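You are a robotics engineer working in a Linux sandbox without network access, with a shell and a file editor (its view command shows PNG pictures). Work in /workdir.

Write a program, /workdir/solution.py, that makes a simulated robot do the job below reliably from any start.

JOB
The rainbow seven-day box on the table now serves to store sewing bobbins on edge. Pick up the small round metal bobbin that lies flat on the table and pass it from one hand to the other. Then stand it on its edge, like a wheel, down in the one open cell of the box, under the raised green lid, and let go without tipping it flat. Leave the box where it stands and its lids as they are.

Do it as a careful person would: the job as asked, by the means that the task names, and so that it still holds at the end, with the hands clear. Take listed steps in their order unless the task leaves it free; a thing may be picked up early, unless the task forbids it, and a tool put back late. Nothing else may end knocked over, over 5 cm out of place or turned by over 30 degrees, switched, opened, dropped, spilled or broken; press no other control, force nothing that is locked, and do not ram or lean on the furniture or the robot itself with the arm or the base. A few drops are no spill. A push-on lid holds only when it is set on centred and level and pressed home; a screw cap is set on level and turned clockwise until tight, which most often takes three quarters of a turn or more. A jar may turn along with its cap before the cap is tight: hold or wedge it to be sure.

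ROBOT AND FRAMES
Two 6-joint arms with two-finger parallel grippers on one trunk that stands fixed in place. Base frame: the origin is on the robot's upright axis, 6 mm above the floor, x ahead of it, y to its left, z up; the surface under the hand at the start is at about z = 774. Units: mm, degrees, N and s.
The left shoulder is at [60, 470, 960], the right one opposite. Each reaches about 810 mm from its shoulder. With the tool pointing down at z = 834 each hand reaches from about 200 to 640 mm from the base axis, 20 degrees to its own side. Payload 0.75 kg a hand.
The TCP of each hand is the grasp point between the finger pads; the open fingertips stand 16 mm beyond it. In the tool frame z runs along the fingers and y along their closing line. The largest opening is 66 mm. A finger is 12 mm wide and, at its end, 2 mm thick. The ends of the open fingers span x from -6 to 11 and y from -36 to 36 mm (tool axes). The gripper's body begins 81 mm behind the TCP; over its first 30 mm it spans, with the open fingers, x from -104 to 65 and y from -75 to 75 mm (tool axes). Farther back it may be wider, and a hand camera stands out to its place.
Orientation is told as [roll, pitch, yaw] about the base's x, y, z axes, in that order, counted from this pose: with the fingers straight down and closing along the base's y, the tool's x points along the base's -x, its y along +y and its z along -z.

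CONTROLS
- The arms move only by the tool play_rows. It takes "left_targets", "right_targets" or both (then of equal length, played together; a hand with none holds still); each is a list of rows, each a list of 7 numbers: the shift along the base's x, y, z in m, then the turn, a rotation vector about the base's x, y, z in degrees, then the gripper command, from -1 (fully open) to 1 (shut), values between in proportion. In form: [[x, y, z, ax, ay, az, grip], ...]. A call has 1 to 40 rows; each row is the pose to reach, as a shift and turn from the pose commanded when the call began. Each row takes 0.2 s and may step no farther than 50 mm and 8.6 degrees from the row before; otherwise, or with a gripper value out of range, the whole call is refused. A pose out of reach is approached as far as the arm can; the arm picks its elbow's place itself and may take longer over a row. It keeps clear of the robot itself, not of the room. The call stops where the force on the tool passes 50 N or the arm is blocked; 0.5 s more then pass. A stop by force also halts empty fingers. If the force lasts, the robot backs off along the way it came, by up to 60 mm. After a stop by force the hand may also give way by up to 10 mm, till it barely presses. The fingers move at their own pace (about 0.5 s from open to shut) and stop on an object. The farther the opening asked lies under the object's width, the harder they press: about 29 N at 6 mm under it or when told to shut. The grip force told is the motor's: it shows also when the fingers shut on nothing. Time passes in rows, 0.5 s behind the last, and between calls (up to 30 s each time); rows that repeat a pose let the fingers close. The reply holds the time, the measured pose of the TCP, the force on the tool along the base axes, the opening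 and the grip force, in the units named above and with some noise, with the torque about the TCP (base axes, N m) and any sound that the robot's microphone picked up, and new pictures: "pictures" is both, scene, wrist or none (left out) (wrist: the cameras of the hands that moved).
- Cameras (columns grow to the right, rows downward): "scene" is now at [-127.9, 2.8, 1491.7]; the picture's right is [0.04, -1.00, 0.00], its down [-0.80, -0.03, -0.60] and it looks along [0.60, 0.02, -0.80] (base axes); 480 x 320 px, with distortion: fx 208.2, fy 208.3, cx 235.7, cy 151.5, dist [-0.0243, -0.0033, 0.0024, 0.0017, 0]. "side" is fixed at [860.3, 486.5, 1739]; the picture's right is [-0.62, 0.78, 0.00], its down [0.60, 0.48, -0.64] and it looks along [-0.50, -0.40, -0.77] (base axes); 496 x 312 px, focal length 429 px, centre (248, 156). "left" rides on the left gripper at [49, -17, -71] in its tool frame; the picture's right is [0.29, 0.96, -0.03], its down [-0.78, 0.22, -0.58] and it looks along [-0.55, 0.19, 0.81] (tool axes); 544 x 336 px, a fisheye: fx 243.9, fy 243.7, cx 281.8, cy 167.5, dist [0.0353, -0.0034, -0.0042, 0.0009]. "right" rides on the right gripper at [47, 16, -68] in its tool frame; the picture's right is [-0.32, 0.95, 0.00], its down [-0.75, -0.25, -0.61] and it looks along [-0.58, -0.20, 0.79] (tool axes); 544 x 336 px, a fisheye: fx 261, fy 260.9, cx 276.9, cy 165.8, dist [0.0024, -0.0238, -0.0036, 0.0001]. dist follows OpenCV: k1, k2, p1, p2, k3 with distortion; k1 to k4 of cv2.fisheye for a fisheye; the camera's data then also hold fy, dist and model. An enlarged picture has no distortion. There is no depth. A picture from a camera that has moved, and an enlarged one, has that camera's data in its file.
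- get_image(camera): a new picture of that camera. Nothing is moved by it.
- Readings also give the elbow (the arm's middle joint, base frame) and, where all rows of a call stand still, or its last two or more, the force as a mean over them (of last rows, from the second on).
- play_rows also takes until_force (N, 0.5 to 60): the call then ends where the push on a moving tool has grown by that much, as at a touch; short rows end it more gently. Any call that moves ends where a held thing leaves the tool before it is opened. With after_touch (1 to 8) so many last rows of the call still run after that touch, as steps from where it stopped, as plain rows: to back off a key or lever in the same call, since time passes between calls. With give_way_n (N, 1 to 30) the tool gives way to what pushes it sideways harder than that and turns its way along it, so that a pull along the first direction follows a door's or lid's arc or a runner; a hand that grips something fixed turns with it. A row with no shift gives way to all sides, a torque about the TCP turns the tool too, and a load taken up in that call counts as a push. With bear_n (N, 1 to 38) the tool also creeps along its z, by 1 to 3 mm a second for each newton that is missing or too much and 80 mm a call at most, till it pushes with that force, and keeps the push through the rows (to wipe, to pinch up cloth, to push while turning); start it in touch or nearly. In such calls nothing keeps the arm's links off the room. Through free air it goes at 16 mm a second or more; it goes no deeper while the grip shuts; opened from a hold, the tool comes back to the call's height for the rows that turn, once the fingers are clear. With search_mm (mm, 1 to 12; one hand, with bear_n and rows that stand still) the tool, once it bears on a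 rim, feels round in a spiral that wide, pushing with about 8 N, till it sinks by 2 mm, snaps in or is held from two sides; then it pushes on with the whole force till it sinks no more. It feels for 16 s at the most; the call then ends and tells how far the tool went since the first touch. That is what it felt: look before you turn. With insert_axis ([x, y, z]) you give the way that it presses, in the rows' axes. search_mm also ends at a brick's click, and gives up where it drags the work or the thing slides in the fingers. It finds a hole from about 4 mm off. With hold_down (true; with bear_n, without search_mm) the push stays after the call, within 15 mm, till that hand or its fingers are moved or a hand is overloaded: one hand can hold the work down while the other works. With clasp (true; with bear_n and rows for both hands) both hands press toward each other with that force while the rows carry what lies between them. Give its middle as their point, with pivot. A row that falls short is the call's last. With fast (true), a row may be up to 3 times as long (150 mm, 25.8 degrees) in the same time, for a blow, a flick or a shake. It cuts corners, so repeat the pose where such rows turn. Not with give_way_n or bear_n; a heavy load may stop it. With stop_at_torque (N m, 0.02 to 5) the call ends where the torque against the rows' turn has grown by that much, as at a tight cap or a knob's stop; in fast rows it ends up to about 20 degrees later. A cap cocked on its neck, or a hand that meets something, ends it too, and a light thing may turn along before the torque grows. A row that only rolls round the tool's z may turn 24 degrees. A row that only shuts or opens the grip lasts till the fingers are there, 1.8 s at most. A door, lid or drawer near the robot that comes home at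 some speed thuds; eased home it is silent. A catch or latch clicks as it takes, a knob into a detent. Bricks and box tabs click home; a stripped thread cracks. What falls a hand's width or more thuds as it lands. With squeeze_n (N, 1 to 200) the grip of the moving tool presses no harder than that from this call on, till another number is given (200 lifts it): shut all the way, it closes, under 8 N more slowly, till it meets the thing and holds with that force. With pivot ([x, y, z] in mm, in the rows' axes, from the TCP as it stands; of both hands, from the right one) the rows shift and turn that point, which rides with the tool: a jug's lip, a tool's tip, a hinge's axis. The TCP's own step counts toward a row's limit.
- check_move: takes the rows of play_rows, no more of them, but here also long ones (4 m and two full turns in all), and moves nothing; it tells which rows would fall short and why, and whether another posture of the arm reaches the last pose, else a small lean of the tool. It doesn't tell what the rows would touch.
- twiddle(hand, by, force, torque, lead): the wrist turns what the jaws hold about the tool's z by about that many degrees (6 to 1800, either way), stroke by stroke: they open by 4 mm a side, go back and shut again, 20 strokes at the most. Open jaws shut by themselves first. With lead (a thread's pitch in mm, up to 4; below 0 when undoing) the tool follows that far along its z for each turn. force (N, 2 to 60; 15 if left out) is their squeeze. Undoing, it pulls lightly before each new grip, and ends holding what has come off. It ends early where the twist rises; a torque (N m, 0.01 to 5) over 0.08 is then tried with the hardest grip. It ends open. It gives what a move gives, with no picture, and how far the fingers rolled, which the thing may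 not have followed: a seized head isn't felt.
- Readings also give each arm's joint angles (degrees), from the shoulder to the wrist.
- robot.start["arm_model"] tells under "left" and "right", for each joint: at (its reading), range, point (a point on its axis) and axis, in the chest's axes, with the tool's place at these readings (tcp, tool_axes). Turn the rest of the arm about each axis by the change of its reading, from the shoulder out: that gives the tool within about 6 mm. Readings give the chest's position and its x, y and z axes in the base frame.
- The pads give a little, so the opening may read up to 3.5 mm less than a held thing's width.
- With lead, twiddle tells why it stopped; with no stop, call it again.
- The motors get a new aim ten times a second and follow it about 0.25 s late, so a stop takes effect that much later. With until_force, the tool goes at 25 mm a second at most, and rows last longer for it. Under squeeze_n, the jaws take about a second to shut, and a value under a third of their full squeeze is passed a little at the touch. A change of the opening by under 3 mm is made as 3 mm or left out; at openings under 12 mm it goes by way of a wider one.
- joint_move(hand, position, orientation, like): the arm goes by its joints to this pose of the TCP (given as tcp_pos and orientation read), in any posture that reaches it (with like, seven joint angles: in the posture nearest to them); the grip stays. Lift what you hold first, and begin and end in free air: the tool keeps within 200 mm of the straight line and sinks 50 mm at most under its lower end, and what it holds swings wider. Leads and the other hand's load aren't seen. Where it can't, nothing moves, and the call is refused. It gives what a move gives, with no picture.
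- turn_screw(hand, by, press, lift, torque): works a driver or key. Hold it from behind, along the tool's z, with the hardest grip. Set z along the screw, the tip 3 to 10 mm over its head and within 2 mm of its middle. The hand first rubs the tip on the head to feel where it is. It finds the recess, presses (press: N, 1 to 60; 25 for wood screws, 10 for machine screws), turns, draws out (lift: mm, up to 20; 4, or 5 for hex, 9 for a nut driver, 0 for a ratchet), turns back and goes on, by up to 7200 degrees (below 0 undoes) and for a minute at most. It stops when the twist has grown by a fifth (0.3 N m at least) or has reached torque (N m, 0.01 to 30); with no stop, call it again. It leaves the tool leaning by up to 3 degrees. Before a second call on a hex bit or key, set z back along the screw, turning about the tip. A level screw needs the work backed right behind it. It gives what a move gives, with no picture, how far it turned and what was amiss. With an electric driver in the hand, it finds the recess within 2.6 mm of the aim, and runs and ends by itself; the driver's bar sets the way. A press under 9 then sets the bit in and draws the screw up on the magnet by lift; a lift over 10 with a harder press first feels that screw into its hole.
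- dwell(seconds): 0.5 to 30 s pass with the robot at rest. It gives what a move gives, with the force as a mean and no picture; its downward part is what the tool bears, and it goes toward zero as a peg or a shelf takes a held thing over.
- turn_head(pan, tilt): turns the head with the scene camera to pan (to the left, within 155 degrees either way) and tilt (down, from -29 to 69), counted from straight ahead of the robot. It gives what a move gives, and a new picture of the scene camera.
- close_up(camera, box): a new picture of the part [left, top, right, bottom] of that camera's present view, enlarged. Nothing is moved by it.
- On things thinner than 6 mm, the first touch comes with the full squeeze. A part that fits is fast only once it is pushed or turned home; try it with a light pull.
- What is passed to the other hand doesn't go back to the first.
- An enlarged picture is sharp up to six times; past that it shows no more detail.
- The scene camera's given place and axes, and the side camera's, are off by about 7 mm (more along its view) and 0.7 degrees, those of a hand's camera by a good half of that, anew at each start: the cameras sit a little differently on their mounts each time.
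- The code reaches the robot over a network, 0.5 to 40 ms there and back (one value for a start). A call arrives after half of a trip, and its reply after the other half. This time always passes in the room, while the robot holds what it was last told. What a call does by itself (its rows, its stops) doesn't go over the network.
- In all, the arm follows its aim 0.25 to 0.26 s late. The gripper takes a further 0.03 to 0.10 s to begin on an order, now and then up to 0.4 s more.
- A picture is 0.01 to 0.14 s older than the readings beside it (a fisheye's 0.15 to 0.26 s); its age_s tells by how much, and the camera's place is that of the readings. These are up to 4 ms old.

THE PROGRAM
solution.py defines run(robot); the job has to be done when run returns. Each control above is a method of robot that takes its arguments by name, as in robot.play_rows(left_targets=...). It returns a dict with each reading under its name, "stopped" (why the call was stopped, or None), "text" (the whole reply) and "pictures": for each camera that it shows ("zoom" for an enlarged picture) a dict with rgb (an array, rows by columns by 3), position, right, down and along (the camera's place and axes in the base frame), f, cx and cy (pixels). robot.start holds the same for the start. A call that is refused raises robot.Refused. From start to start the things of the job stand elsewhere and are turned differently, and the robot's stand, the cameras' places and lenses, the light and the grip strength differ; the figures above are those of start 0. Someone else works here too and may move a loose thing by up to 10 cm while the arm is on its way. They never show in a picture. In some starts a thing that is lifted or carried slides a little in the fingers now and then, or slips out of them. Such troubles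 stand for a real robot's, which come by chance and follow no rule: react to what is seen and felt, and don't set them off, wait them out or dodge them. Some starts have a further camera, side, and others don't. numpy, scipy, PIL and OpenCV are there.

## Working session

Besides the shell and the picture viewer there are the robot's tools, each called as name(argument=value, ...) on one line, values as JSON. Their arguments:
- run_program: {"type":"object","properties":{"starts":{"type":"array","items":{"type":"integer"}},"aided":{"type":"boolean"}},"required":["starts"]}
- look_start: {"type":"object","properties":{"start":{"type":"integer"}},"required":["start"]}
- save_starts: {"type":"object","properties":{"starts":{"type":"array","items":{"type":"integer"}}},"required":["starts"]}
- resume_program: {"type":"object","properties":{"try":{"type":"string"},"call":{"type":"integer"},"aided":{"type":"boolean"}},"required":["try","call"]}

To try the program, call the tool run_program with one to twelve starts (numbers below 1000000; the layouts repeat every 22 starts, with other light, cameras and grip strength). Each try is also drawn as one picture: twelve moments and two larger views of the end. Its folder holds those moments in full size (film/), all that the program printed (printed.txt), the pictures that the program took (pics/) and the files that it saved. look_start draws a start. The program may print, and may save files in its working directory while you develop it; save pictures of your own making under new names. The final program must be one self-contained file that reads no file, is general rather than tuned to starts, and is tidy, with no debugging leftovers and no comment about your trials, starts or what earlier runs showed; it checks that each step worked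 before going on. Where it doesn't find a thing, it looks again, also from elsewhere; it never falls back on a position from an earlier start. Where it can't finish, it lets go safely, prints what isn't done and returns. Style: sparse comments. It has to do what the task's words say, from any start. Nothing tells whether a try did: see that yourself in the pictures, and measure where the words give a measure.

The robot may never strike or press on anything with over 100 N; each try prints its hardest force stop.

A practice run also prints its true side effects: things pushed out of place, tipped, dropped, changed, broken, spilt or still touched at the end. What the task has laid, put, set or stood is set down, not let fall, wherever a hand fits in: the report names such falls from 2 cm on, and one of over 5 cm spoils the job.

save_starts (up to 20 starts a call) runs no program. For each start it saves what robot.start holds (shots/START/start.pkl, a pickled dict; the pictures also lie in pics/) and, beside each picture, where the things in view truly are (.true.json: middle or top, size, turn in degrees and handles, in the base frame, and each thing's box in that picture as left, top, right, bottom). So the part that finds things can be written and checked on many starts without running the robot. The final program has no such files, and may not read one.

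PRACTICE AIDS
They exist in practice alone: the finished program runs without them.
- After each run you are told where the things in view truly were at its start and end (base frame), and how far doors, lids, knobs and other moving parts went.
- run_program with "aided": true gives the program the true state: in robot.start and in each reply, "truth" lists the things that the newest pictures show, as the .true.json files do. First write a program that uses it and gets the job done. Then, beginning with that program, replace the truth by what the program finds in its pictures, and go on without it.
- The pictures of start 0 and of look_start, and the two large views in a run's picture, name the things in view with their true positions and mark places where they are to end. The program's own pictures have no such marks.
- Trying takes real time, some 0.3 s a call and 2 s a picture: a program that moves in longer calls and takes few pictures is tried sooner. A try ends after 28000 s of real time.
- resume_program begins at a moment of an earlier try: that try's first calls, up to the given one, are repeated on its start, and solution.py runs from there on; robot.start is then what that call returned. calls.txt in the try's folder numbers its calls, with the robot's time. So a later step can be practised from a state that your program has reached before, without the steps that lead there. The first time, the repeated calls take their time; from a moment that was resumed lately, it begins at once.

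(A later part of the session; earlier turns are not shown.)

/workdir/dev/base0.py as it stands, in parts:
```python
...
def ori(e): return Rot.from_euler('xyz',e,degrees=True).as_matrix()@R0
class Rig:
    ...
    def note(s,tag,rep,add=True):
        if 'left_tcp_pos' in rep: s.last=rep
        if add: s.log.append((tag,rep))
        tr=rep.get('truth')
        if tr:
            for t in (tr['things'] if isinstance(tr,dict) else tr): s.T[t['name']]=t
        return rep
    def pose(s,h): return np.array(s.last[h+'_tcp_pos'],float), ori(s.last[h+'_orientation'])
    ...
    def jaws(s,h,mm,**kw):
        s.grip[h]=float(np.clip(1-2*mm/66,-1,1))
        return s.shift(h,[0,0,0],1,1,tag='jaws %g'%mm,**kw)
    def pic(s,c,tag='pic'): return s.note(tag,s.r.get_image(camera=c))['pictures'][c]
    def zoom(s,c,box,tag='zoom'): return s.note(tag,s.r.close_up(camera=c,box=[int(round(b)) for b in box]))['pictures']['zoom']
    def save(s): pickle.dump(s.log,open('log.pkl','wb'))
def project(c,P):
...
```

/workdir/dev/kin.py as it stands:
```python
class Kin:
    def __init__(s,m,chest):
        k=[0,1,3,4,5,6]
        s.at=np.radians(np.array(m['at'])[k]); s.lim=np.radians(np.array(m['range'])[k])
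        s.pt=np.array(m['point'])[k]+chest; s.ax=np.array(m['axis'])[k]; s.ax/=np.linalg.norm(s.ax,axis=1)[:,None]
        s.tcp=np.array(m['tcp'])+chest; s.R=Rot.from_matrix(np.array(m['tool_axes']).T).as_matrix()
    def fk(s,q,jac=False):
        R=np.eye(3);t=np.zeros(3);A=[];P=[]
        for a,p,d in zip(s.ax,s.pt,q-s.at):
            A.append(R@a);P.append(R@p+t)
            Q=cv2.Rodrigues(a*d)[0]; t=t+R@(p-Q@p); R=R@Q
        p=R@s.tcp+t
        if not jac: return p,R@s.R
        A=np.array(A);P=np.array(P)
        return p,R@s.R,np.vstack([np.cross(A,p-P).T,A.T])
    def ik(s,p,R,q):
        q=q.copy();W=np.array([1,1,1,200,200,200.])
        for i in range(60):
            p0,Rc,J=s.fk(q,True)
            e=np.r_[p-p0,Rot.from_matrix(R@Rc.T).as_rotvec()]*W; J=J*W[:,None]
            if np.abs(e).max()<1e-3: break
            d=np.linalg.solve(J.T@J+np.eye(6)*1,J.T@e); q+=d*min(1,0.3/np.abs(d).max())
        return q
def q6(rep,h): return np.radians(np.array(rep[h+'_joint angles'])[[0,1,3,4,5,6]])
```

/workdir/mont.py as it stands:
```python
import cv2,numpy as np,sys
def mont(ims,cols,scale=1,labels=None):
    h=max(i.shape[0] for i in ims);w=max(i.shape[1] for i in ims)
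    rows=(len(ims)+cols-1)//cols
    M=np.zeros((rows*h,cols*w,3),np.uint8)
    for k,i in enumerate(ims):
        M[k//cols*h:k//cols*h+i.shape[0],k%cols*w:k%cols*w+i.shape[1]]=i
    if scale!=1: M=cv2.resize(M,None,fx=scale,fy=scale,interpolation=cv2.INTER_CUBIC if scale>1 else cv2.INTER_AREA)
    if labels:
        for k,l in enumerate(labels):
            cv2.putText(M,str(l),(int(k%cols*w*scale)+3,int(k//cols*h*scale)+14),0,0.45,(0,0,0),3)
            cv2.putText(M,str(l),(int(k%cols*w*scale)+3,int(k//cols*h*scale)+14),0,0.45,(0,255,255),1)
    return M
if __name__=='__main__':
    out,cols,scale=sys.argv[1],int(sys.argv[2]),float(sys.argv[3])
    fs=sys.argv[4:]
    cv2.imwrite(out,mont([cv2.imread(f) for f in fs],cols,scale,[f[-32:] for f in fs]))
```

```bash
cd /workdir; cat > dev/plot.py <<'E'
import numpy as np,cv2
COL=[(255,0,0),(0,0,255),(0,160,0),(200,0,200),(0,160,200),(80,80,80)]
def plot(series,title='',w=330,h=230,line=True):
    im=np.full((h,w,3),255,np.uint8)
    X=np.concatenate([s[0] for s in series]);Y=np.concatenate([s[1] for s in series])
    x0,x1,y0,y1=X.min(),X.max()+1e-9,Y.min(),Y.max()+1e-9
    for k,(x,y) in enumerate(series):
        P=np.stack([40+(np.array(x)-x0)/(x1-x0)*(w-50),h-20-(np.array(y)-y0)/(y1-y0)*(h-40)],1).astype(np.int32)
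        if line: cv2.polylines(im,[P],False,COL[k%6],1,cv2.LINE_AA)
        for p in P: cv2.circle(im,tuple(map(int,p)),1,COL[k%6],-1)
    for t,p in((title,(60,12)),('%.2f'%y1,(0,24)),('%.2f'%y0,(0,h-20)),('%.2f'%x0,(30,h-4)),('%.2f'%x1,(w-40,h-4))): cv2.putText(im,t,p,0,0.38,(0,0,0),1)
    return im
E
cat > dev/an2.py <<'E'
import sys; sys.path+=['.','dev']
exec(open('dev/base0.py').read()); exec(open('dev/kin.py').read())
from plot import plot; from mont import mont
np.set_printoptions(suppress=True,precision=2,linewidth=200)
ims=[]
DD=[pickle.load(open(f'runs/004_start{s}/d.pkl','rb')) for s in (1,2)]
for h in('left','right'):
    for j in range(6):
        ims.append(plot([(np.degrees([d[h][0][j]-D[0][h][0][j] for d in D[:52]]),np.degrees([d[h][0][j]-d[h][2][j] for d in D[:52]])) for D in DD],h+str(j)))
    for s,D in zip((1,2),DD):
        st=pickle.load(open(f'shots/{s}/start.pkl','rb')); K=Kin(st['arm_model'][h],np.array([0,0,960.]))
        e=np.array([K.fk(d[h][2])[0]-d[h][6] for d in D]); print(e.mean(0),e.std(0))
        print(np.array([d[h][6]-d[h][5] for d in D[19:30]]).T)
cv2.imwrite('v/a.png',mont(ims,3))
E
python3 dev/an2.py
```

```text
[-0.09  0.03 -0.13] [0.23 0.27 0.28]
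[[ -4.14  -4.38  -4.01  -4.02  -3.41  -3.48  -3.84  -3.57  -3.99  -3.59  -3.39]
 [  0.94   0.34   0.14  -0.18   0.     0.58   0.25   0.01  -0.13   0.22   0.42]
 [-21.21 -22.16 -22.1  -22.05 -21.5  -21.45 -22.21 -21.46 -21.22 -21.38 -21.38]]
[ 0.05  0.11 -0.08] [0.27 0.25 0.29]
[[ -4.24  -4.29  -4.21  -4.42  -4.21  -3.89  -3.84  -3.58  -3.39  -3.69  -3.59]
 [  0.54   0.34   0.94   0.53   0.31   0.48   0.75   0.52   0.47   0.43   0.53]
 [-22.01 -22.26 -21.   -21.15 -21.7  -21.76 -22.11 -21.47 -21.83 -21.39 -21.29]]
[-0.    0.02 -0.05] [0.26 0.25 0.27]
[[ -4.72  -4.17  -3.69  -3.9   -4.1   -3.27  -3.53  -2.58  -3.    -2.51  -2.51]
 [ -1.28  -1.54  -1.38  -0.2   -0.31  -0.5   -0.07  -0.72  -0.45  -1.27  -1.37]
 [-30.41 -30.52 -30.54 -30.57 -31.19 -31.43 -32.17 -30.31 -31.06 -31.21 -31.21]]
[ 0.01  0.04 -0.04] [0.24 0.22 0.28]
[[ -4.32  -3.97  -4.09  -4.8   -4.29  -4.07  -4.13  -4.27  -3.5   -4.11  -3.51]
 [ -0.78  -0.74  -0.88  -0.4   -0.81  -0.79  -0.56  -0.02  -0.55   0.13   0.03]
 [-32.51 -31.53 -32.64 -34.07 -31.7  -31.73 -31.37 -31.71 -32.66 -32.61 -30.81]]
```

View /workdir/v/a.png

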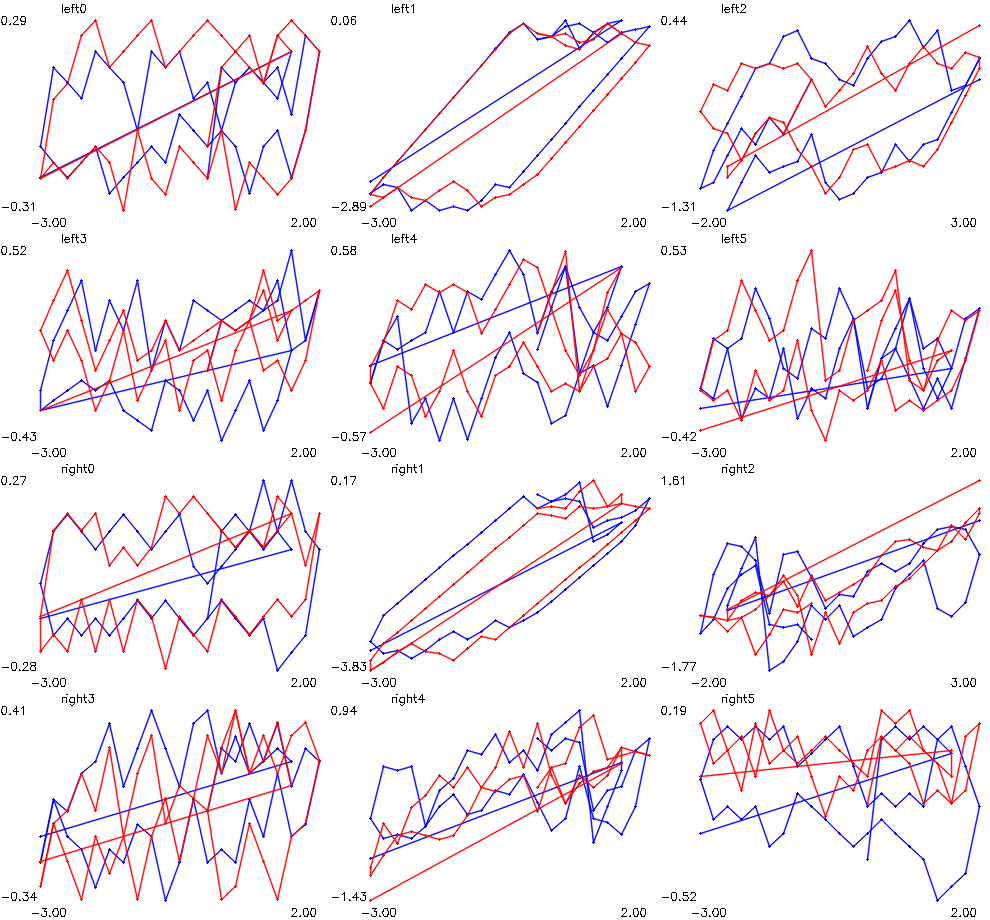

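```bash
cd /workdir; cat > dev/e3.py <<'E'
import sys
def run(robot):
    sys.stdout=open('out.txt','w')
    g=Rig(robot); D=[]
    try: main(g,robot,D)
    finally: pickle.dump(D,open('d.pkl','wb')); g.save(); sys.stdout.flush()
def Rz(a): return Rot.from_euler('z',a,degrees=True).as_matrix()
def Ry(a): return Rot.from_euler('y',a,degrees=True).as_matrix()
def Rx(a): return Rot.from_euler('x',a,degrees=True).as_matrix()
def main(g,robot,D):
    H=('left','right'); rng=np.random.default_rng(int(robot.start['left_tcp_pos'][0]*10))
    K={h:Kin(robot.start['arm_model'][h],np.array([0,0,960.])) for h in H}
    C={'left':(np.array([300,330,1000.]),ori([0,0,0])),'right':(np.array([300,-330,1000.]),ori([0,0,0]))}
    for h in H:
        g.note('jm',robot.joint_move(hand=h,position=list(C[h][0]),orientation=[0,0,0],like=g.last[h+'_joint angles']))
    Q={h:K[h].ik(*C[h],q6(g.last,h)) for h in H}; Q0=dict(Q)
    def cmd(q,hold=1):
        n=int(max(max(np.abs(q[h]-Q[h]).sum()/np.radians(8),np.linalg.norm(K[h].fk(q[h])[0]-C[h][0])/35) for h in q))+1
        for a in range(0,n,20):
            kw={}
            for h in q:
                rows=[]
                for i in range(a,min(n,a+20)):
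                    p,R=K[h].fk(Q[h]+(q[h]-Q[h])*(i+1)/n)
                    rows.append(list((p-C[h][0])/1000)+list(Rot.from_matrix(R@C[h][1].T).as_rotvec(degrees=True))+[g.grip[h]])
                kw[h+'_targets']=rows+[rows[-1]]*hold; C[h]=(p,R)
            r=g.note('c',robot.play_rows(**kw))
            if r['stopped']: print(r['text'])
        for h in q:
            Q[h]=q[h].copy(); D.append((h,q[h].copy(),q6(r,h),C[h][0],g.pose(h)[0],C[h][1],g.pose(h)[1],r['stopped']))
            print(h,np.round(np.degrees(q[h])),np.round(g.pose(h)[0]-C[h][0],1))
    def go(roll={},**t):
        q={}
        for h,(p,R) in t.items():
            s=Q[h].copy()
            if h in roll: s[5]=np.radians(roll[h])
            q[h]=K[h].ik(np.array(p,float),R,s)
        cmd(q)
    def zat(cam,P,half,tag):
        if cam in H:
            p0,Ra=np.array(robot.start[cam+'_tcp_pos']),ori(robot.start[cam+'_orientation']); p,R=g.pose(cam)
            u=project(robot.start['pictures'][cam],p0+Ra@R.T@(P-p))[0]; W,Hh=544,336
        else: u=project(g.scene,P)[0]; W,Hh=480,320
        u=np.clip(u,half,[W-half,Hh-half])
        return g.zoom(cam,[u[0]-half,u[1]-half,u[0]+half,u[1]+half],tag+' '+cam)
    def tip(h): p,R=g.pose(h); return p+R@[0,0,14]
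    g.scene=g.note('scene',robot.turn_head(pan=3,tilt=50))['pictures']['scene']
    g.zoom('scene',[140,93,340,227],'scenez')
    b=np.array(g.T['bobbin']['centre']); c=np.array(g.T['pill box']['centre']); yaw=g.T['pill box']['yaw']
    zat('scene',b,27,'bob')
    for k in range(14):
        t={}
        for h,s in(('left',1),('right',-1)):
            r=rng.uniform(380,570); a=np.radians(rng.uniform(25,36))
            R=Rx(-s*rng.uniform(0,20))@Ry(-rng.uniform(-10,25))@ori([0,0,rng.uniform(-30,30)])
            w=np.array([60+r*np.cos(a),s*(470-r*np.sin(a)),rng.uniform(1160,1190) if s>0 else rng.uniform(1090,1150)])
            d=w-[60,s*470,960]; w=w-d*max(0,1-580/np.linalg.norm(d))
            p=w+R@[0,0,200]; p[1]=s*max(s*p[1],130)
            t[h]=(p,R)
        go(**t)
    go(left=([380,150,930],ori([0,0,0])),right=([380,-130,930],ori([0,0,0])))
    for o in (66,40,21,12):
        for h in H:
            g.jaws(h,o); zat(h,tip(h),115 if o>50 else 90,'finger')
    g.jaws('left',36); g.jaws('right',30)
    go(right=([300,-330,1000],ori([0,0,0])))
    az=np.degrees(np.arctan2(b[1]-470,b[0]-60))
    R=Rz(az-20)@Ry(-20)@ori([0,0,180])
    for hgt in (110,60,30):
        go(roll={'left':150},left=(b+[0,0,hgt]-R@[0,0,12],R)); g.pic('left','bobfull'); zat('left',b,80,'bob')
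    go(left=(b+[0,0,130]-R@[0,0,12],R))
    X=np.array([390,20,c[2]+120]); RL=Rx(-50)@ori([0,0,90]); RR=Rx(60)@ori([0,0,0])
    g.jaws('left',20)
    go(left=(X-RL@[0,0,12],RL))
    for d in (70,45,30):
        go(right=(X-RR@[0,0,16+d],RR))
        for h in H:
            zat(h,X-RR@[0,0,d/2],95,'hand')
            if d==45: g.pic(h,'handfull')
    zat('scene',X+[0,0,40],45,'hand')
    go(right=(X-RR@[0,0,100],RR))
    go(left=([300,330,1000],ori([0,0,60])))
    az=np.degrees(np.arctan2(c[1]+470,c[0]-60)); r=np.hypot(c[0]-60,c[1]+470)
    lean=np.degrees(np.arcsin(max(0,r-560)/216))
    g.jaws('right',11)
    for off in (0,90):
        y=(yaw+off-az+90)%180-90+az
        R=Rz(az)@Ry(-lean)@Rz(-az)@ori([0,0,y])
        for hgt in (110,55):
            go(right=(c+[0,0,hgt]-R@[0,0,16],R)); zat('right',c+[0,0,12],150,'box')
        go(right=(c+[0,0,130]-R@[0,0,16],R))
E
cat dev/base0.py dev/kin.py dev/e3.py > solution.py
```

```text
(no output)
```

run_program(starts=[29,2,5,36], aided=true)

```text
start 29: the program ran to its end; ended at 121 s after 81 calls; force stops 0; side effects: none; picture: runs/005_start29/film.png
truly, at the start (base frame, mm): bobbin middle [483.0, 322.0, 785.0], turned -3.0 degrees; thursday cell of the pill box top [522.0, -11.0, 781.0], turned 115.0 degrees; thursday lid of the pill box middle [491.0, -25.0, 820.0], turned to 125.0 degrees (shut 0.0, open 125.0); friday lid of the pill box middle [512.0, 13.0, 803.0], turned to -0.0 degrees (shut 0.0, open 125.0); saturday lid of the pill box middle [501.0, 37.0, 803.0], turned to -0.0 degrees (shut 0.0, open 125.0); sunday lid of the pill box middle [490.0, 60.0, 803.0], turned to -0.0 degrees (shut 0.0, open 125.0); wednesday lid of the pill box middle [534.0, -34.0, 803.0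], turned to -0.0 degrees (shut 0.0, open 125.0); pill box middle [522.0, -11.0, 790.0], turned 115.0 degrees; tuesday lid of the pill box middle [545.0, -57.0, 803.0], turned to -0.0 degrees (shut 0.0, open 125.0); monday lid of the pill box middle [556.0, -81.0, 803.0], turned to -0.0 degrees (shut 0.0, open 125.0); sugar loaf slice middle [567.0, 478.0, 795.0], turned -82.0 degrees; saucer middle [567.0, 478.0, 788.0], turned -104.0 degrees
truly, at the end (base frame, mm): bobbin middle [483.0, 322.0, 785.0], turned -3.0 degrees; thursday cell of the pill box top [522.0, -11.0, 781.0], turned 115.0 degrees; thursday lid of the pill box middle [491.0, -25.0, 820.0], turned to 125.0 degrees (shut 0.0, open 125.0); wednesday lid of the pill box middle [534.0, -34.0, 803.0], turned to -0.0 degrees (shut 0.0, open 125.0); friday lid of the pill box middle [512.0, 13.0, 803.0], turned to -0.0 degrees (shut 0.0, open 125.0); tuesday lid of the pill box middle [545.0, -57.0, 803.0], turned to -0.0 degrees (shut 0.0, open 125.0); saturday lid of the pill box middle [501.0, 37.0, 803.0], turned to -0.0 degrees (shut 0.0, open 125.0); pill box middle [522.0, -11.0, 790.0], turned 115.0 degrees; monday lid of the pill box middle [556.0, -81.0, 803.0], turned to -0.0 degrees (shut 0.0, open 125.0); sunday lid of the pill box middle [490.0, 60.0, 803.0], turned to -0.0 degrees (shut 0.0, open 125.0); sugar loaf slice middle [567.0, 478.0, 795.0], turned -82.0 degrees; saucer middle [567.0, 478.0, 788.0], turned -104.0 degrees
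truly, parts that move: thursday lid of the pill box turns from 0 (shut) to 125 (open) degrees: 125 at the start, 125 to 125 on the way, 125 at the end; friday lid of the pill box turns from 0 (shut) to 125 (open) degrees: -0 at the start, -0 to -0 on the way, -0 at the end; saturday lid of the pill box turns from 0 (shut) to 125 (open) degrees: -0 at the start, -0 to -0 on the way, -0 at the end; sunday lid of the pill box turns from 0 (shut) to 125 (open) degrees: -0 at the start, -0 to -0 on the way, -0 at the end; wednesday lid of the pill box turns from 0 (shut) to 125 (open) degrees: -0 at the start, -0 to -0 on the way, -0 at the end; tuesday lid of the pill box turns from 0 (shut) to 125 (open) degrees: -0 at the start, -0 to -0 on the way, -0 at the end; monday lid of the pill box turns from 0 (shut) to 125 (open) degrees: -0 at the start, -0 to -0 on the way, -0 at the end

start 2: the program ran to its end; ended at 119 s after 81 calls; force stops 0; side effects: none; picture: runs/005_start2/film.png
truly, at the start (base frame, mm): bobbin middle [511.0, 29.0, 790.0], turned -105.0 degrees; thursday cell of the pill box top [359.0, -143.0, 786.0], turned 170.0 degrees; thursday lid of the pill box middle [354.0, -177.0, 826.0], turned to 125.0 degrees (shut 0.0, open 125.0); wednesday lid of the pill box middle [385.0, -147.0, 809.0], turned to -0.0 degrees (shut 0.0, open 125.0); tuesday lid of the pill box middle [411.0, -151.0, 809.0], turned to -0.0 degrees (shut 0.0, open 125.0); friday lid of the pill box middle [334.0, -138.0, 809.0], turned to -0.0 degrees (shut 0.0, open 125.0); monday lid of the pill box middle [436.0, -155.0, 809.0], turned to -0.0 degrees (shut 0.0, open 125.0); saturday lid of the pill box middle [308.0, -134.0, 809.0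], turned to -0.0 degrees (shut 0.0, open 125.0); pill box middle [359.0, -143.0, 796.0], turned 170.0 degrees; sunday lid of the pill box middle [283.0, -129.0, 809.0], turned to -0.0 degrees (shut 0.0, open 125.0); sugar loaf slice middle [611.0, 206.0, 801.0], turned -95.0 degrees; saucer middle [611.0, 206.0, 793.0], turned -118.0 degrees
truly, at the end (base frame, mm): bobbin middle [511.0, 29.0, 790.0], turned -105.0 degrees; thursday cell of the pill box top [359.0, -143.0, 786.0], turned 170.0 degrees; thursday lid of the pill box middle [354.0, -177.0, 826.0], turned to 125.0 degrees (shut 0.0, open 125.0); friday lid of the pill box middle [334.0, -138.0, 809.0], turned to -0.0 degrees (shut 0.0, open 125.0); wednesday lid of the pill box middle [385.0, -147.0, 809.0], turned to -0.0 degrees (shut 0.0, open 125.0); saturday lid of the pill box middle [308.0, -134.0, 809.0], turned to -0.0 degrees (shut 0.0, open 125.0); tuesday lid of the pill box middle [411.0, -151.0, 809.0], turned to -0.0 degrees (shut 0.0, open 125.0); pill box middle [359.0, -143.0, 796.0], turned 170.0 degrees; sunday lid of the pill box middle [283.0, -129.0, 809.0], turned to -0.0 degrees (shut 0.0, open 125.0); monday lid of the pill box middle [436.0, -155.0, 809.0], turned to -0.0 degrees (shut 0.0, open 125.0); sugar loaf slice middle [611.0, 206.0, 801.0], turned -95.0 degrees; saucer middle [611.0, 206.0, 793.0], turned -118.0 degrees; sugar hammer middle [660.0, 327.0, 795.0], turned 15.0 degrees
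truly, parts that move: thursday lid of the pill box turns from 0 (shut) to 125 (open) degrees: 125 at the start, 125 to 125 on the way, 125 at the end; wednesday lid of the pill box turns from 0 (shut) to 125 (open) degrees: -0 at the start, -0 to -0 on the way, -0 at the end; tuesday lid of the pill box turns from 0 (shut) to 125 (open) degrees: -0 at the start, -0 to -0 on the way, -0 at the end; friday lid of the pill box turns from 0 (shut) to 125 (open) degrees: -0 at the start, -0 to -0 on the way, -0 at the end; monday lid of the pill box turns from 0 (shut) to 125 (open) degrees: -0 at the start, -0 to -0 on the way, -0 at the end; saturday lid of the pill box turns from 0 (shut) to 125 (open) degrees: -0 at the start, -0 to -0 on the way, -0 at the end; sunday lid of the pill box turns from 0 (shut) to 125 (open) degrees: -0 at the start, -0 to -0 on the way, -0 at the end

start 5: the program ran to its end; ended at 119 s after 80 calls; force stops 0; side effects: none; picture: runs/005_start5/film.png
truly, at the start (base frame, mm): bobbin middle [377.0, 81.0, 781.0], turned -178.0 degrees; thursday cell of the pill box top [440.0, -102.0, 777.0], turned 50.0 degrees; monday lid of the pill box middle [390.0, -163.0, 799.0], turned to -0.0 degrees (shut 0.0, open 125.0); thursday lid of the pill box middle [413.0, -80.0, 816.0], turned to 125.0 degrees (shut 0.0, open 125.0); tuesday lid of the pill box middle [407.0, -143.0, 799.0], turned to -0.0 degrees (shut 0.0, open 125.0); wednesday lid of the pill box middle [424.0, -123.0, 799.0], turned to -0.0 degrees (shut 0.0, open 125.0); friday lid of the pill box middle [457.0, -83.0, 799.0], turned to -0.0 degrees (shut 0.0, open 125.0); pill box middle [440.0, -102.0, 786.0], turned 50.0 degrees;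 saturday lid of the pill box middle [474.0, -63.0, 799.0], turned to -0.0 degrees (shut 0.0, open 125.0); sunday lid of the pill box middle [490.0, -43.0, 799.0], turned to -0.0 degrees (shut 0.0, open 125.0); sugar loaf slice middle [540.0, 297.0, 792.0], turned -43.0 degrees; saucer middle [540.0, 297.0, 784.0], turned -64.0 degrees
truly, at the end (base frame, mm): bobbin middle [377.0, 81.0, 781.0], turned -178.0 degrees; thursday cell of the pill box top [440.0, -102.0, 777.0], turned 50.0 degrees; thursday lid of the pill box middle [413.0, -80.0, 816.0], turned to 125.0 degrees (shut 0.0, open 125.0); wednesday lid of the pill box middle [424.0, -123.0, 799.0], turned to -0.0 degrees (shut 0.0, open 125.0); friday lid of the pill box middle [457.0, -83.0, 799.0], turned to -0.0 degrees (shut 0.0, open 125.0); tuesday lid of the pill box middle [407.0, -143.0, 799.0], turned to -0.0 degrees (shut 0.0, open 125.0); saturday lid of the pill box middle [474.0, -63.0, 799.0], turned to -0.0 degrees (shut 0.0, open 125.0); pill box middle [440.0, -102.0, 786.0], turned 50.0 degrees; monday lid of the pill box middle [390.0, -163.0, 799.0], turned to -0.0 degrees (shut 0.0, open 125.0); sunday lid of the pill box middle [490.0, -43.0, 799.0], turned to -0.0 degrees (shut 0.0, open 125.0); sugar loaf slice middle [540.0, 297.0, 792.0], turned -43.0 degrees; saucer middle [540.0, 297.0, 784.0], turned -64.0 degrees; sugar hammer middle [659.0, 421.0, 786.0], turned 6.0 degrees
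truly, parts that move: monday lid of the pill box turns from 0 (shut) to 125 (open) degrees: -0 at the start, -0 to -0 on the way, -0 at the end; thursday lid of the pill box turns from 0 (shut) to 125 (open) degrees: 125 at the start, 125 to 125 on the way, 125 at the end; tuesday lid of the pill box turns from 0 (shut) to 125 (open) degrees: -0 at the start, -0 to -0 on the way, -0 at the end; wednesday lid of the pill box turns from 0 (shut) to 125 (open) degrees: -0 at the start, -0 to -0 on the way, -0 at the end; friday lid of the pill box turns from 0 (shut) to 125 (open) degrees: -0 at the start, -0 to -0 on the way, -0 at the end; saturday lid of the pill box turns from 0 (shut) to 125 (open) degrees: -0 at the start, -0 to -0 on the way, -0 at the end; sunday lid of the pill box turns from 0 (shut) to 125 (open) degrees: -0 at the start, -0 to -0 on the way, -0 at the end

start 36: the program ran to its end; ended at 123 s after 82 calls; force stops 0; side effects: none; picture: runs/005_start36/film.png
truly, at the start (base frame, mm): bobbin middle [543.0, 188.0, 794.0], turned -50.0 degrees; thursday cell of the pill box top [518.0, -68.0, 790.0], turned -59.0 degrees; wednesday lid of the pill box middle [504.0, -47.0, 812.0], turned to -0.0 degrees (shut 0.0, open 125.0); tuesday lid of the pill box middle [490.0, -24.0, 812.0], turned to -0.0 degrees (shut 0.0, open 125.0); monday lid of the pill box middle [477.0, -2.0, 812.0], turned to -0.0 degrees (shut 0.0, open 125.0); friday lid of the pill box middle [531.0, -91.0, 812.0], turned to -0.0 degrees (shut 0.0, open 125.0); saturday lid of the pill box middle [544.0, -113.0, 812.0], turned to -0.0 degrees (shut 0.0, open 125.0); pill box middle [518.0, -68.0, 799.0], turned -59.0 degrees; thursday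 lid of the pill box middle [547.0, -51.0, 829.0], turned to 125.0 degrees (shut 0.0, open 125.0); sunday lid of the pill box middle [558.0, -135.0, 812.0], turned to -0.0 degrees (shut 0.0, open 125.0); sugar breaking block middle [575.0, 677.0, 817.0], turned -57.0 degrees; saffron mortar middle [569.0, 949.0, 822.0], turned -87.0 degrees
truly, at the end (base frame, mm): bobbin middle [543.0, 188.0, 794.0], turned -50.0 degrees; thursday cell of the pill box top [518.0, -68.0, 790.0], turned -59.0 degrees; thursday lid of the pill box middle [547.0, -51.0, 829.0], turned to 125.0 degrees (shut 0.0, open 125.0); friday lid of the pill box middle [531.0, -91.0, 812.0], turned to -0.0 degrees (shut 0.0, open 125.0); wednesday lid of the pill box middle [504.0, -47.0, 812.0], turned to -0.0 degrees (shut 0.0, open 125.0); saturday lid of the pill box middle [544.0, -113.0, 812.0], turned to -0.0 degrees (shut 0.0, open 125.0); tuesday lid of the pill box middle [490.0, -24.0, 812.0], turned to -0.0 degrees (shut 0.0, open 125.0); pill box middle [518.0, -68.0, 799.0], turned -59.0 degrees; sunday lid of the pill box middle [558.0, -135.0, 812.0], turned to -0.0 degrees (shut 0.0, open 125.0); monday lid of the pill box middle [477.0, -2.0, 812.0], turned to -0.0 degrees (shut 0.0, open 125.0); sugar loaf slice middle [576.0, 338.0, 805.0], turned -85.0 degrees; saucer middle [576.0, 338.0, 797.0], turned -107.0 degrees; sugar hammer middle [589.0, 471.0, 799.0], turned 6.0 degrees
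truly, parts that move: wednesday lid of the pill box turns from 0 (shut) to 125 (open) degrees: -0 at the start, -0 to -0 on the way, -0 at the end; tuesday lid of the pill box turns from 0 (shut) to 125 (open) degrees: -0 at the start, -0 to -0 on the way, -0 at the end; monday lid of the pill box turns from 0 (shut) to 125 (open) degrees: -0 at the start, -0 to -0 on the way, -0 at the end; friday lid of the pill box turns from 0 (shut) to 125 (open) degrees: -0 at the start, -0 to -0 on the way, -0 at the end; saturday lid of the pill box turns from 0 (shut) to 125 (open) degrees: -0 at the start, -0 to -0 on the way, -0 at the end; thursday lid of the pill box turns from 0 (shut) to 125 (open) degrees: 125 at the start, 125 to 125 on the way, 125 at the end; sunday lid of the pill box turns from 0 (shut) to 125 (open) degrees: -0 at the start, -0 to -0 on the way, -0 at the end; kitchen scale tare button slides from 0 (shut) to 2 (open) mm: -0 at the start, -0 to -0 on the way, -0 at the end
```

```bash
cd /workdir; cat > dev/ld.py <<'E'
import sys; sys.path+=['/workdir','/workdir/dev']
import pickle,numpy as np,cv2
from mont import mont
np.set_printoptions(suppress=True,precision=2,linewidth=200)
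def load(run):
    L=pickle.load(open(f'/workdir/runs/{run}/log.pkl','rb')); out=[]; last=L[0][1]
    for tag,r in L[1:]:
        if 'left_tcp_pos' in r: last=r
        for c,p in (r.get('pictures') or {}).items(): out.append((tag,p,last,r))
    return L[0][1],out
def bgr(p): return np.ascontiguousarray(p['rgb'][:,:,::-1])
E
python3 - <<'E'
import sys; sys.path+=['dev']
from ld import *
st,P=load('005_start29')
print([t for t,*_ in P])
sel=[x for x in P if x[0] in('bob left','hand left','hand right','hand scene','box right','scenez','bob scene')]
cv2.imwrite('v/a.png',mont([bgr(x[1]) for x in sel],4,0.68,[x[0] for x in sel]))
E
```

```text
['scene', 'scenez', 'bob scene', 'finger left', 'finger right', 'finger left', 'finger right', 'finger left', 'finger right', 'finger left', 'finger right', 'bobfull', 'bob left', 'bobfull', 'bob left', 'bobfull', 'bob left', 'hand left', 'hand right', 'hand left', 'handfull', 'hand right', 'handfull', 'hand left', 'hand right', 'hand scene', 'box right', 'box right', 'box right', 'box right']
```

View /workdir/v/a.png

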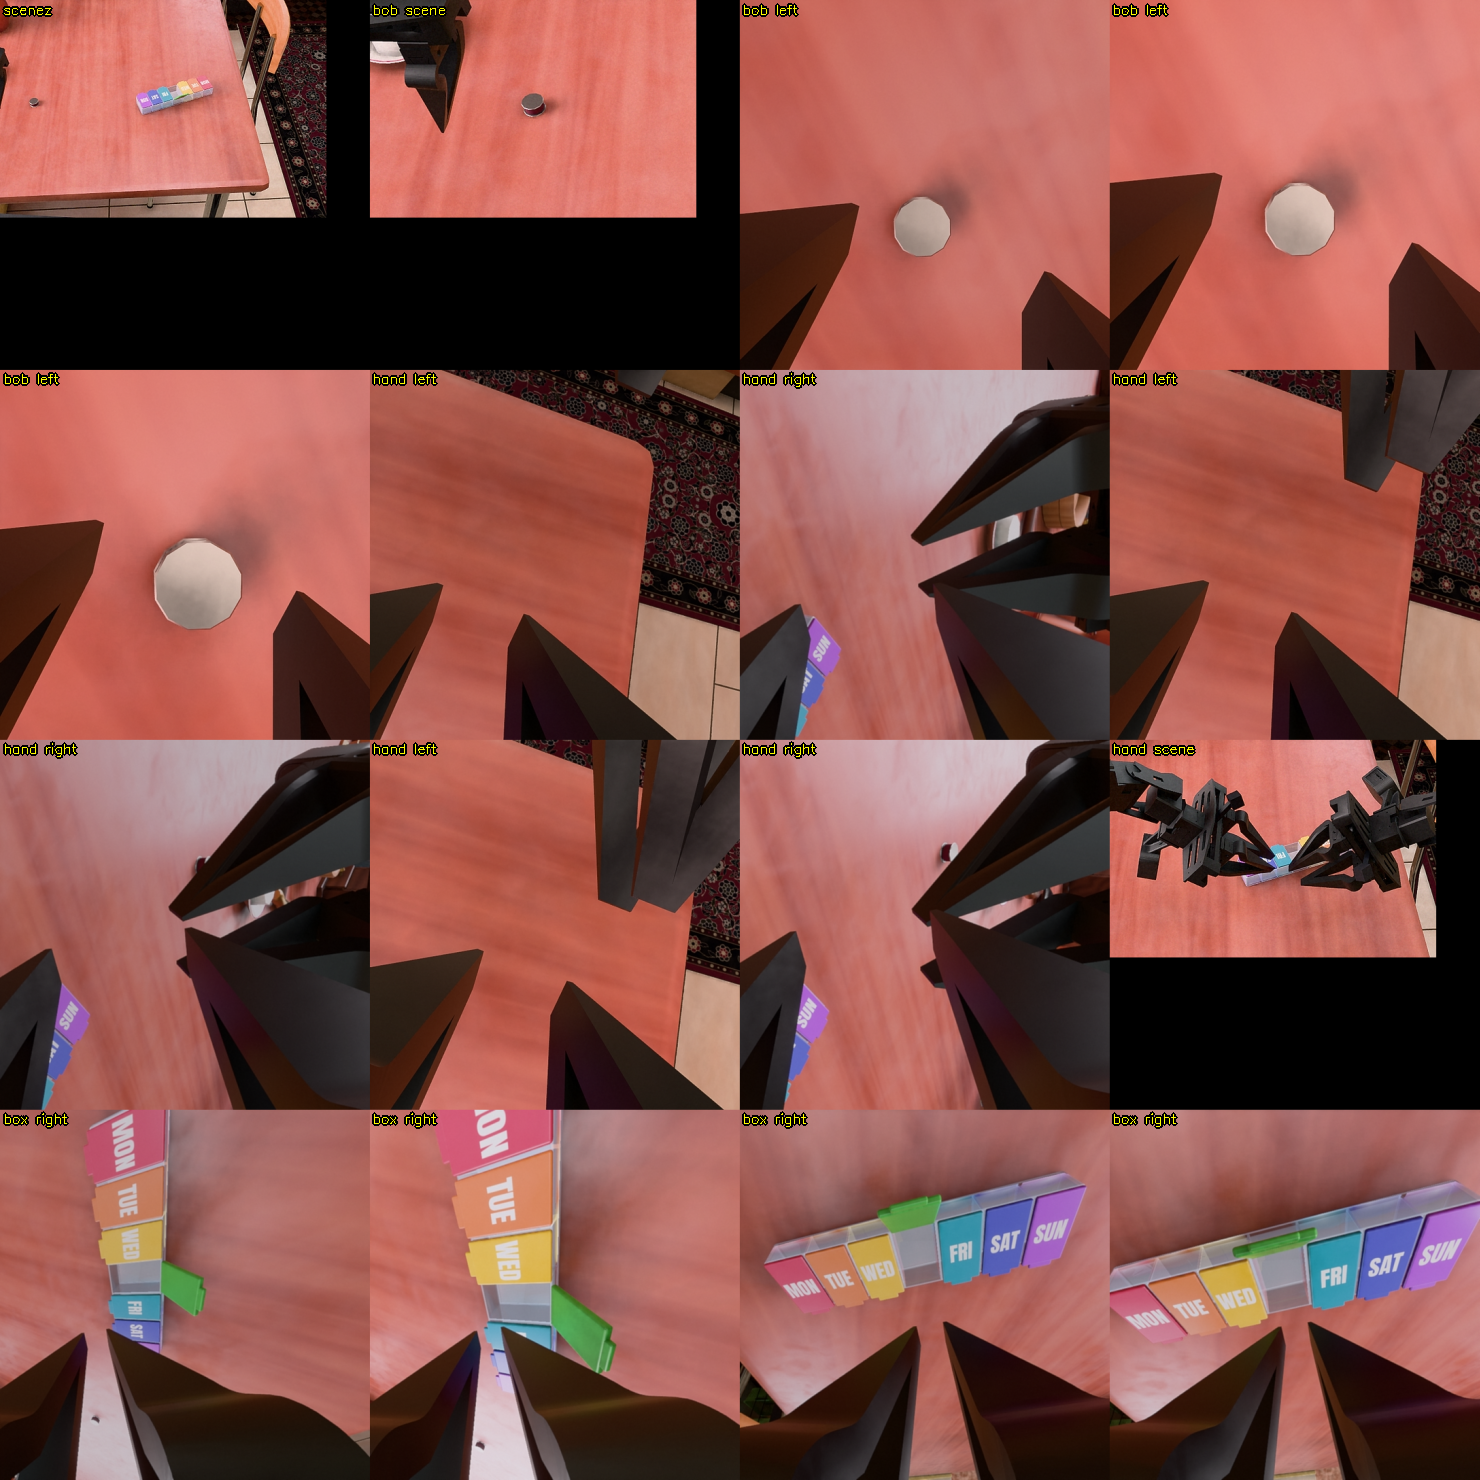

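```bash
cd /workdir; cat > dev/an3.py <<'E'
import sys; sys.path+=['.','dev']
exec(open('dev/base0.py').read()); exec(open('dev/kin.py').read())
from ld import *
rows=[]
for s in (29,2,5,36):
    st,_=load(f'005_start{s}'); D=pickle.load(open(f'runs/005_start{s}/d.pkl','rb'))
    for h in('left','right'):
        K=Kin(st['arm_model'][h],np.array([0,0,960.])); d=[x for x in D if x[0]==h]
        for a,b in zip(d,d[1:]):
            qm=K.ik(b[4],b[6],b[2]); qm=(qm+b[2])/2
            p,R,J=K.fk(qm,True); cg=-R[:,2]*115
            lever=-(J[2]+np.cross(J[3:].T,cg)[:,2])
            rows.append((s,h=='left',*np.degrees(b[1]-qm),*np.degrees(b[2]-a[2]),*lever,*np.degrees(qm),*(b[4]-b[3])))
A=np.array(rows); np.save('dev/dz.npy',A)
for j in range(6):
    e=A[:,2+j];dq=A[:,8+j];lv=A[:,14+j]
    for sg in(1,-1):
        m=(sg*dq>0.8)&(A[:,22]>38)
        X=np.stack([np.ones(m.sum()),lv[m]/100],1)
        if j in(0,5): X=X[:,:1]
        c=np.linalg.lstsq(X,e[m],rcond=None)[0]; r=e[m]-X@c
        print(j,sg,m.sum(),c,'mean %.2f rms %.2f'%(e[m].mean(),r.std()),'lever',lv[m].min().round(),lv[m].max().round(),[round(r[A[m,0]==s].mean(),2) for s in (29,2,5,36)],[round(r[A[m,1]==s].mean(),2) for s in (0,1)])
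m=A[:,22]<42
print(A[m][:,[0,1,3,4,6,9,10,12,21,22,26,27,28]])
E
python3 dev/an3.py | sed 's/np.float64//g'
```

```text
0 1 73 [0.16] mean 0.16 rms 0.07 lever -0.0 -0.0 [(-0.02), (0.02), (-0.01), (-0.0)] [(0.0), (-0.01)]
0 -1 59 [-0.13] mean -0.13 rms 0.10 lever -0.0 -0.0 [(0.03), (-0.04), (-0.03), (0.04)] [(-0.03), (0.04)]
1 1 90 [ 0.62 -0.18] mean -0.32 rms 0.18 lever 407.0 602.0 [(-0.01), (0.08), (0.02), (-0.08)] [(-0.0), (0.0)]
1 -1 67 [-0.06 -0.52] mean -2.36 rms 0.16 lever 281.0 592.0 [(-0.03), (-0.1), (0.05), (0.11)] [(-0.0), (0.0)]
2 1 84 [-0.35  0.15] mean 0.08 rms 0.29 lever 244.0 337.0 [(0.1), (-0.07), (-0.05), (0.04)] [(0.07), (-0.07)]
2 -1 89 [-1.28  0.16] mean -0.78 rms 0.33 lever 274.0 337.0 [(-0.01), (0.0), (-0.11), (0.12)] [(-0.0), (0.01)]
3 1 72 [ 0.06 -1.11] mean 0.25 rms 0.18 lever -50.0 6.0 [(-0.02), (-0.02), (-0.04), (0.08)] [(0.02), (-0.01)]
3 -1 71 [-0.13 -0.74] mean -0.10 rms 0.14 lever -49.0 16.0 [(0.06), (0.01), (-0.02), (-0.05)] [(0.02), (-0.03)]
4 1 84 [ 0.24 -0.66] mean 0.21 rms 0.25 lever -27.0 34.0 [(-0.03), (-0.02), (0.08), (-0.02)] [(-0.01), (0.02)]
4 -1 92 [-0.29 -0.2 ] mean -0.31 rms 0.27 lever -27.0 39.0 [(-0.11), (0.1), (0.1), (-0.11)] [(-0.06), (0.07)]
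5 1 75 [0.22] mean 0.22 rms 0.16 lever -0.0 0.0 [(-0.05), (-0.02), (0.01), (0.06)] [(-0.04), (0.04)]
5 -1 75 [-0.21] mean -0.21 rms 0.23 lever -0.0 0.0 [(0.06), (0.07), (-0.01), (-0.12)] [(-0.03), (0.03)]
[[ 36.     0.    -1.1   -0.99   0.47  -0.5  -11.2   12.6   48.29  40.2   -1.45  -1.49 -17.08]
 [ 36.     0.    -1.68  -0.12  -0.31  -0.4  -10.6   12.3   48.92  39.24  -1.35  -1.69 -18.58]]
```

```bash
cd /workdir; mkdir -p src; cat > src/10_geo.py <<'E'
import itertools

import cv2
import numpy as np
from scipy.spatial.transform import Rotation

X, Y, Z = np.eye(3)
HANDS = ("left", "right")
TOOL_DOWN = np.diag([-1.0, 1.0, -1.0])
TIP = 16.0  # fingertips beyond the TCP; a hand's frame has its origin between them


class Trouble(Exception):
    """A step did not work."""


# ---------------------------------------------------------------- geometry

def unit(v):
    return v / (np.linalg.norm(v, axis=-1, keepdims=True) + 1e-12)


def turn(degrees):
    return cv2.Rodrigues(np.radians(np.asarray(degrees, float)))[0]


def turn_of(R):
    return Rotation.from_matrix(R).as_rotvec(degrees=True)


def pose(R=np.eye(3), p=(0, 0, 0)):
    T = np.eye(4)
    T[:3, :3], T[:3, 3] = R, p
    return T


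def inverse(T):
    return pose(T[:3, :3].T, -T[:3, :3].T @ T[:3, 3])


def apply(T, points):
    return points @ T[:3, :3].T + T[:3, 3]


def nudged(T, x):
    """T shifted by x[:3] and turned by x[3:6], both in its own axes."""
    return T @ pose(turn(x[3:6]), x[:3])


def shifted(T, d):
    return pose(T[:3, :3], T[:3, 3] + d)


def heading(v):
    return np.degrees(np.arctan2(v[1], v[0]))


def read_hand(reply, hand):
    R = Rotation.from_euler("xyz", reply[hand + "_orientation"], degrees=True).as_matrix() @ TOOL_DOWN
    return pose(R, np.array(reply[hand + "_tcp_pos"]) + TIP * R[:, 2])


def read_camera(picture):
    axes = np.array([picture["right"], picture["down"], picture["along"]]).T
    return pose(Rotation.from_matrix(axes).as_matrix(), picture["position"])

E
cat > src/20_fit.py <<'E'

# ---------------------------------------------------------------- fitting outlines to pictures

class View:
    """An enlarged picture. Poses handed to it are in its camera's axes."""

    def __init__(self, picture):
        self.rgb = cv2.GaussianBlur(np.asarray(picture["rgb"], np.float32), (0, 0), 0.8)
        self.f = np.array([picture["f"], picture.get("fy", picture["f"])])
        self.centre = np.array([picture["cx"], picture["cy"]]) - 0.5
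        self.hidden = np.zeros(self.rgb.shape[:2], np.uint8)

    def project(self, points):
        return points[..., :2] / np.maximum(points[..., 2:], 5.0) * self.f + self.centre

    def ray(self, pixels):
        xy = (np.asarray(pixels) - self.centre) / self.f
        return unit(np.concatenate([xy, np.ones_like(xy[..., :1])], -1))

    def colour(self, pixels):
        return cv2.remap(self.rgb, pixels.astype(np.float32), None, cv2.INTER_LINEAR,
                         borderMode=cv2.BORDER_REPLICATE)

    def index(self, pixels):
        h, w = self.hidden.shape
        at = np.rint(pixels).astype(np.int32)
        return np.clip(at[..., 1], 0, h - 1), np.clip(at[..., 0], 0, w - 1)

    def shows(self, pixels):
        h, w = self.hidden.shape
        row, col = self.index(pixels)
        return (row > 2) & (row < h - 3) & (col > 2) & (col < w - 3) & (self.hidden[row, col] == 0)

    def behind(self, *bodies):
        """This view without the parts that the convex bodies cover."""
        other = View.__new__(View)
        other.__dict__.update(self.__dict__, hidden=self.hidden.copy())
        for corners in bodies:
            hull = cv2.convexHull(np.rint(self.project(corners)).astype(np.int32))
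            cv2.fillConvexPoly(other.hidden, hull, 1)
            cv2.polylines(other.hidden, [hull], True, 1, max(3, int(self.f[0] / 80)))
        return other


def strew(view, T, ring, step, margin=0.7):
    """Points along the sides of a convex ring, and their outward normals in the picture."""
    pixels = view.project(apply(T, ring))
    points, normals = [np.zeros((0, 3))], [np.zeros((0, 2))]
    for a, b, u, v in zip(ring, np.roll(ring, -1, 0), pixels, np.roll(pixels, -1, 0)):
        length = np.linalg.norm(v - u) * apply(T, a)[2] / view.f[0]
        if length < 2.2 * margin:
            continue
        count = int(min(length / step, 60)) + 1
        share = (margin + (np.arange(count) + 0.5) / count * (length - 2 * margin)) / length
        normal = unit(np.array([v[1] - u[1], u[0] - v[0]]))
        normal *= np.sign(normal @ (u - pixels.mean(0)))
        points.append(a + share[:, None] * (b - a))
        normals.append(np.tile(normal, (count, 1)))
    return np.vstack(points), np.vstack(normals)


def silhouette(view, T, corners):
    pixels = view.project(apply(T, corners)).astype(np.float32)
    return corners[cv2.convexHull(pixels, returnPoints=False)[:, 0]]


class Outline:
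    """The edges of one thing in one view."""

    def __init__(self, view):
        self.view = view

    def edges(self, T):
        """Points in the thing's frame, their normals in the picture, and the colour inside."""
        raise NotImplementedError

    def contrast(self, inner, outer, colour):
        """How much each step from inner to outer looks like this edge; 1 is a clear one."""
        raise NotImplementedError

    def measure(self, T, reach):
        view = self.view
        points, normals, colours = self.edges(T)
        keep = view.shows(view.project(apply(T, points)))
        points, normals, colours = points[keep], normals[keep], colours[keep]
        if not len(points):
            return points, normals, np.zeros(0), np.zeros(0)
        local = apply(T, points)
        pixels, per_mm = view.project(local), view.f[0] / local[:, 2]
        half = int(max(3, reach * np.median(per_mm)))
        gap = max(2, half // 8)
        steps = np.arange(-half - gap, half + gap + 1)
        lines = pixels[:, None] + steps[:, None] * normals[:, None]
        rgb = view.colour(lines)
        strength = self.contrast(rgb[:, :-2 * gap], rgb[:, 2 * gap:], colours[:, None])
        before, middle, after = strength[:, :-2], strength[:, 1:-1], strength[:, 2:]
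        inside = slice(gap + 1, -gap - 1)
        peaks = (middle >= before) & (middle > after) & (middle > 0) & view.shows(lines[:, inside])
        clear = peaks * middle ** 2 / (middle ** 2 + 0.3)
        best = (np.arange(len(points)), (clear * np.exp(-(steps[inside] / half) ** 2)).argmax(1))
        bend = np.maximum(2 * middle[best] - before[best] - after[best], 1e-6)
        offset = steps[inside][best[1]] + np.clip(0.5 * (after[best] - before[best]) / bend, -1, 1)
        return points, normals / per_mm[:, None], ((pixels * normals).sum(1) + offset) / per_mm, clear[best]


def fit_outlines(outlines, poses, spread, reaches, x=None):
    """Finds the x for which poses(x) lay the outlines on the edges seen.

    spread is the prior on x, reaches the search widths in mm. Gives x and, for each
    outline, the share of it that lies on an edge and the number of its points in view.
    """
    spread = np.asarray(spread, float)
    x = np.zeros(len(spread)) if x is None else np.array(x, float)

    def misses(x, found):
        return [(o.view.project(apply(T, points)) * normals).sum(1) - at
                for o, T, (points, normals, at, _) in zip(outlines, poses(x), found)]

    for reach in reaches:
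        found = [o.measure(T, reach) for o, T in zip(outlines, poses(x))]
        clear = np.concatenate([f[3] for f in found])
        miss = np.concatenate(misses(x, found))
        J = np.stack([(np.concatenate(misses(x + d, found)) - miss) / 1e-3 for d in 1e-3 * np.eye(len(x))], 1)
        step, noise = np.zeros(len(x)), 0.25 * reach
        for width in (3, 2, 1, 1):
            weight = clear / (1 + ((miss + J @ step) / (width * noise)) ** 2) ** 2 / noise ** 2
            step = -np.linalg.solve(J.T * weight @ J + np.diag(spread ** -2), J.T * weight @ miss + x / spread ** 2)
        x += step
    on_edge = [f[3] * (np.abs(m) < 0.45 * reaches[-1]) for f, m in zip(found, misses(x, found))]
    return x, np.array([e.sum() / max(len(e), 1) for e in on_edge]), np.array([len(e) for e in on_edge])

E
cat > dev/fing.py <<'E'
import sys; sys.path+=['.','dev']
from ld import *
exec(open('src/10_geo.py').read()); exec(open('src/20_fit.py').read())
st,P=load('005_start5')
sel=[x for x in P if x[0].startswith('finger')]
ims=[bgr(x[1]) for x in (sel[0],sel[1],sel[4],sel[5])]+[bgr(x[1]) for x in P if x[0] in('hand left','hand right')][-2:]
ims=[(255*(i/255.)**0.6).astype(np.uint8) for i in ims]
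cv2.imwrite('v/a.png',mont(ims,3,0.9))
for s in (29,2,5,36):
    st,P=load(f'005_start{s}')
    for h in HANDS:
        T=inverse(read_hand(st,h))@read_camera(st['pictures'][h]); 
        x=[x for x in P if x[0]=='hand '+h][0]; T2=inverse(read_hand(x[2],h))@read_camera(x[1])
        print(s,h,T[:3,3],turn_of(T[:3,:3]),T2[:3,3],turn_of(T2[:3,:3]),st['pictures'][h]['f'])
E
python3 dev/fing.py
```

```text
29 left [ 48.27 -11.2  -85.74] [-32.23 -28.43  66.65] [ 48.14 -11.1  -85.59] [-32.32 -28.38  66.69] 253.8
29 right [ 53.37   9.65 -83.28] [-18.18 -32.49  98.06] [ 53.32   9.67 -83.34] [-18.3  -32.54  98.14] 251.5
2 left [ 49.63  -7.63 -87.57] [-33.83 -27.44  68.16] [ 49.79  -7.5  -87.55] [-33.77 -27.49  68.15] 246.8
2 right [ 49.87   9.24 -80.75] [-29.58 -29.36 105.53] [ 50.16   9.08 -80.45] [-29.49 -29.32 105.56] 250.7
5 left [ 51.11  -7.67 -85.94] [-29.96 -26.2   74.95] [ 51.    -7.78 -86.07] [-29.75 -26.21  75.  ] 239.4
5 right [ 53.45   9.42 -80.53] [-24.36 -28.28  96.9 ] [ 53.18   9.46 -80.57] [-24.22 -28.2   96.86] 261.2
36 left [ 51.21  -8.79 -83.68] [-29.41 -20.35  72.63] [ 51.24  -8.5  -83.69] [-29.38 -20.29  72.63] 246.5
36 right [ 51.66  14.08 -83.4 ] [-25.23 -29.15  95.14] [ 51.57  14.21 -83.48] [-25.27 -29.13  95.12] 244.2
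```

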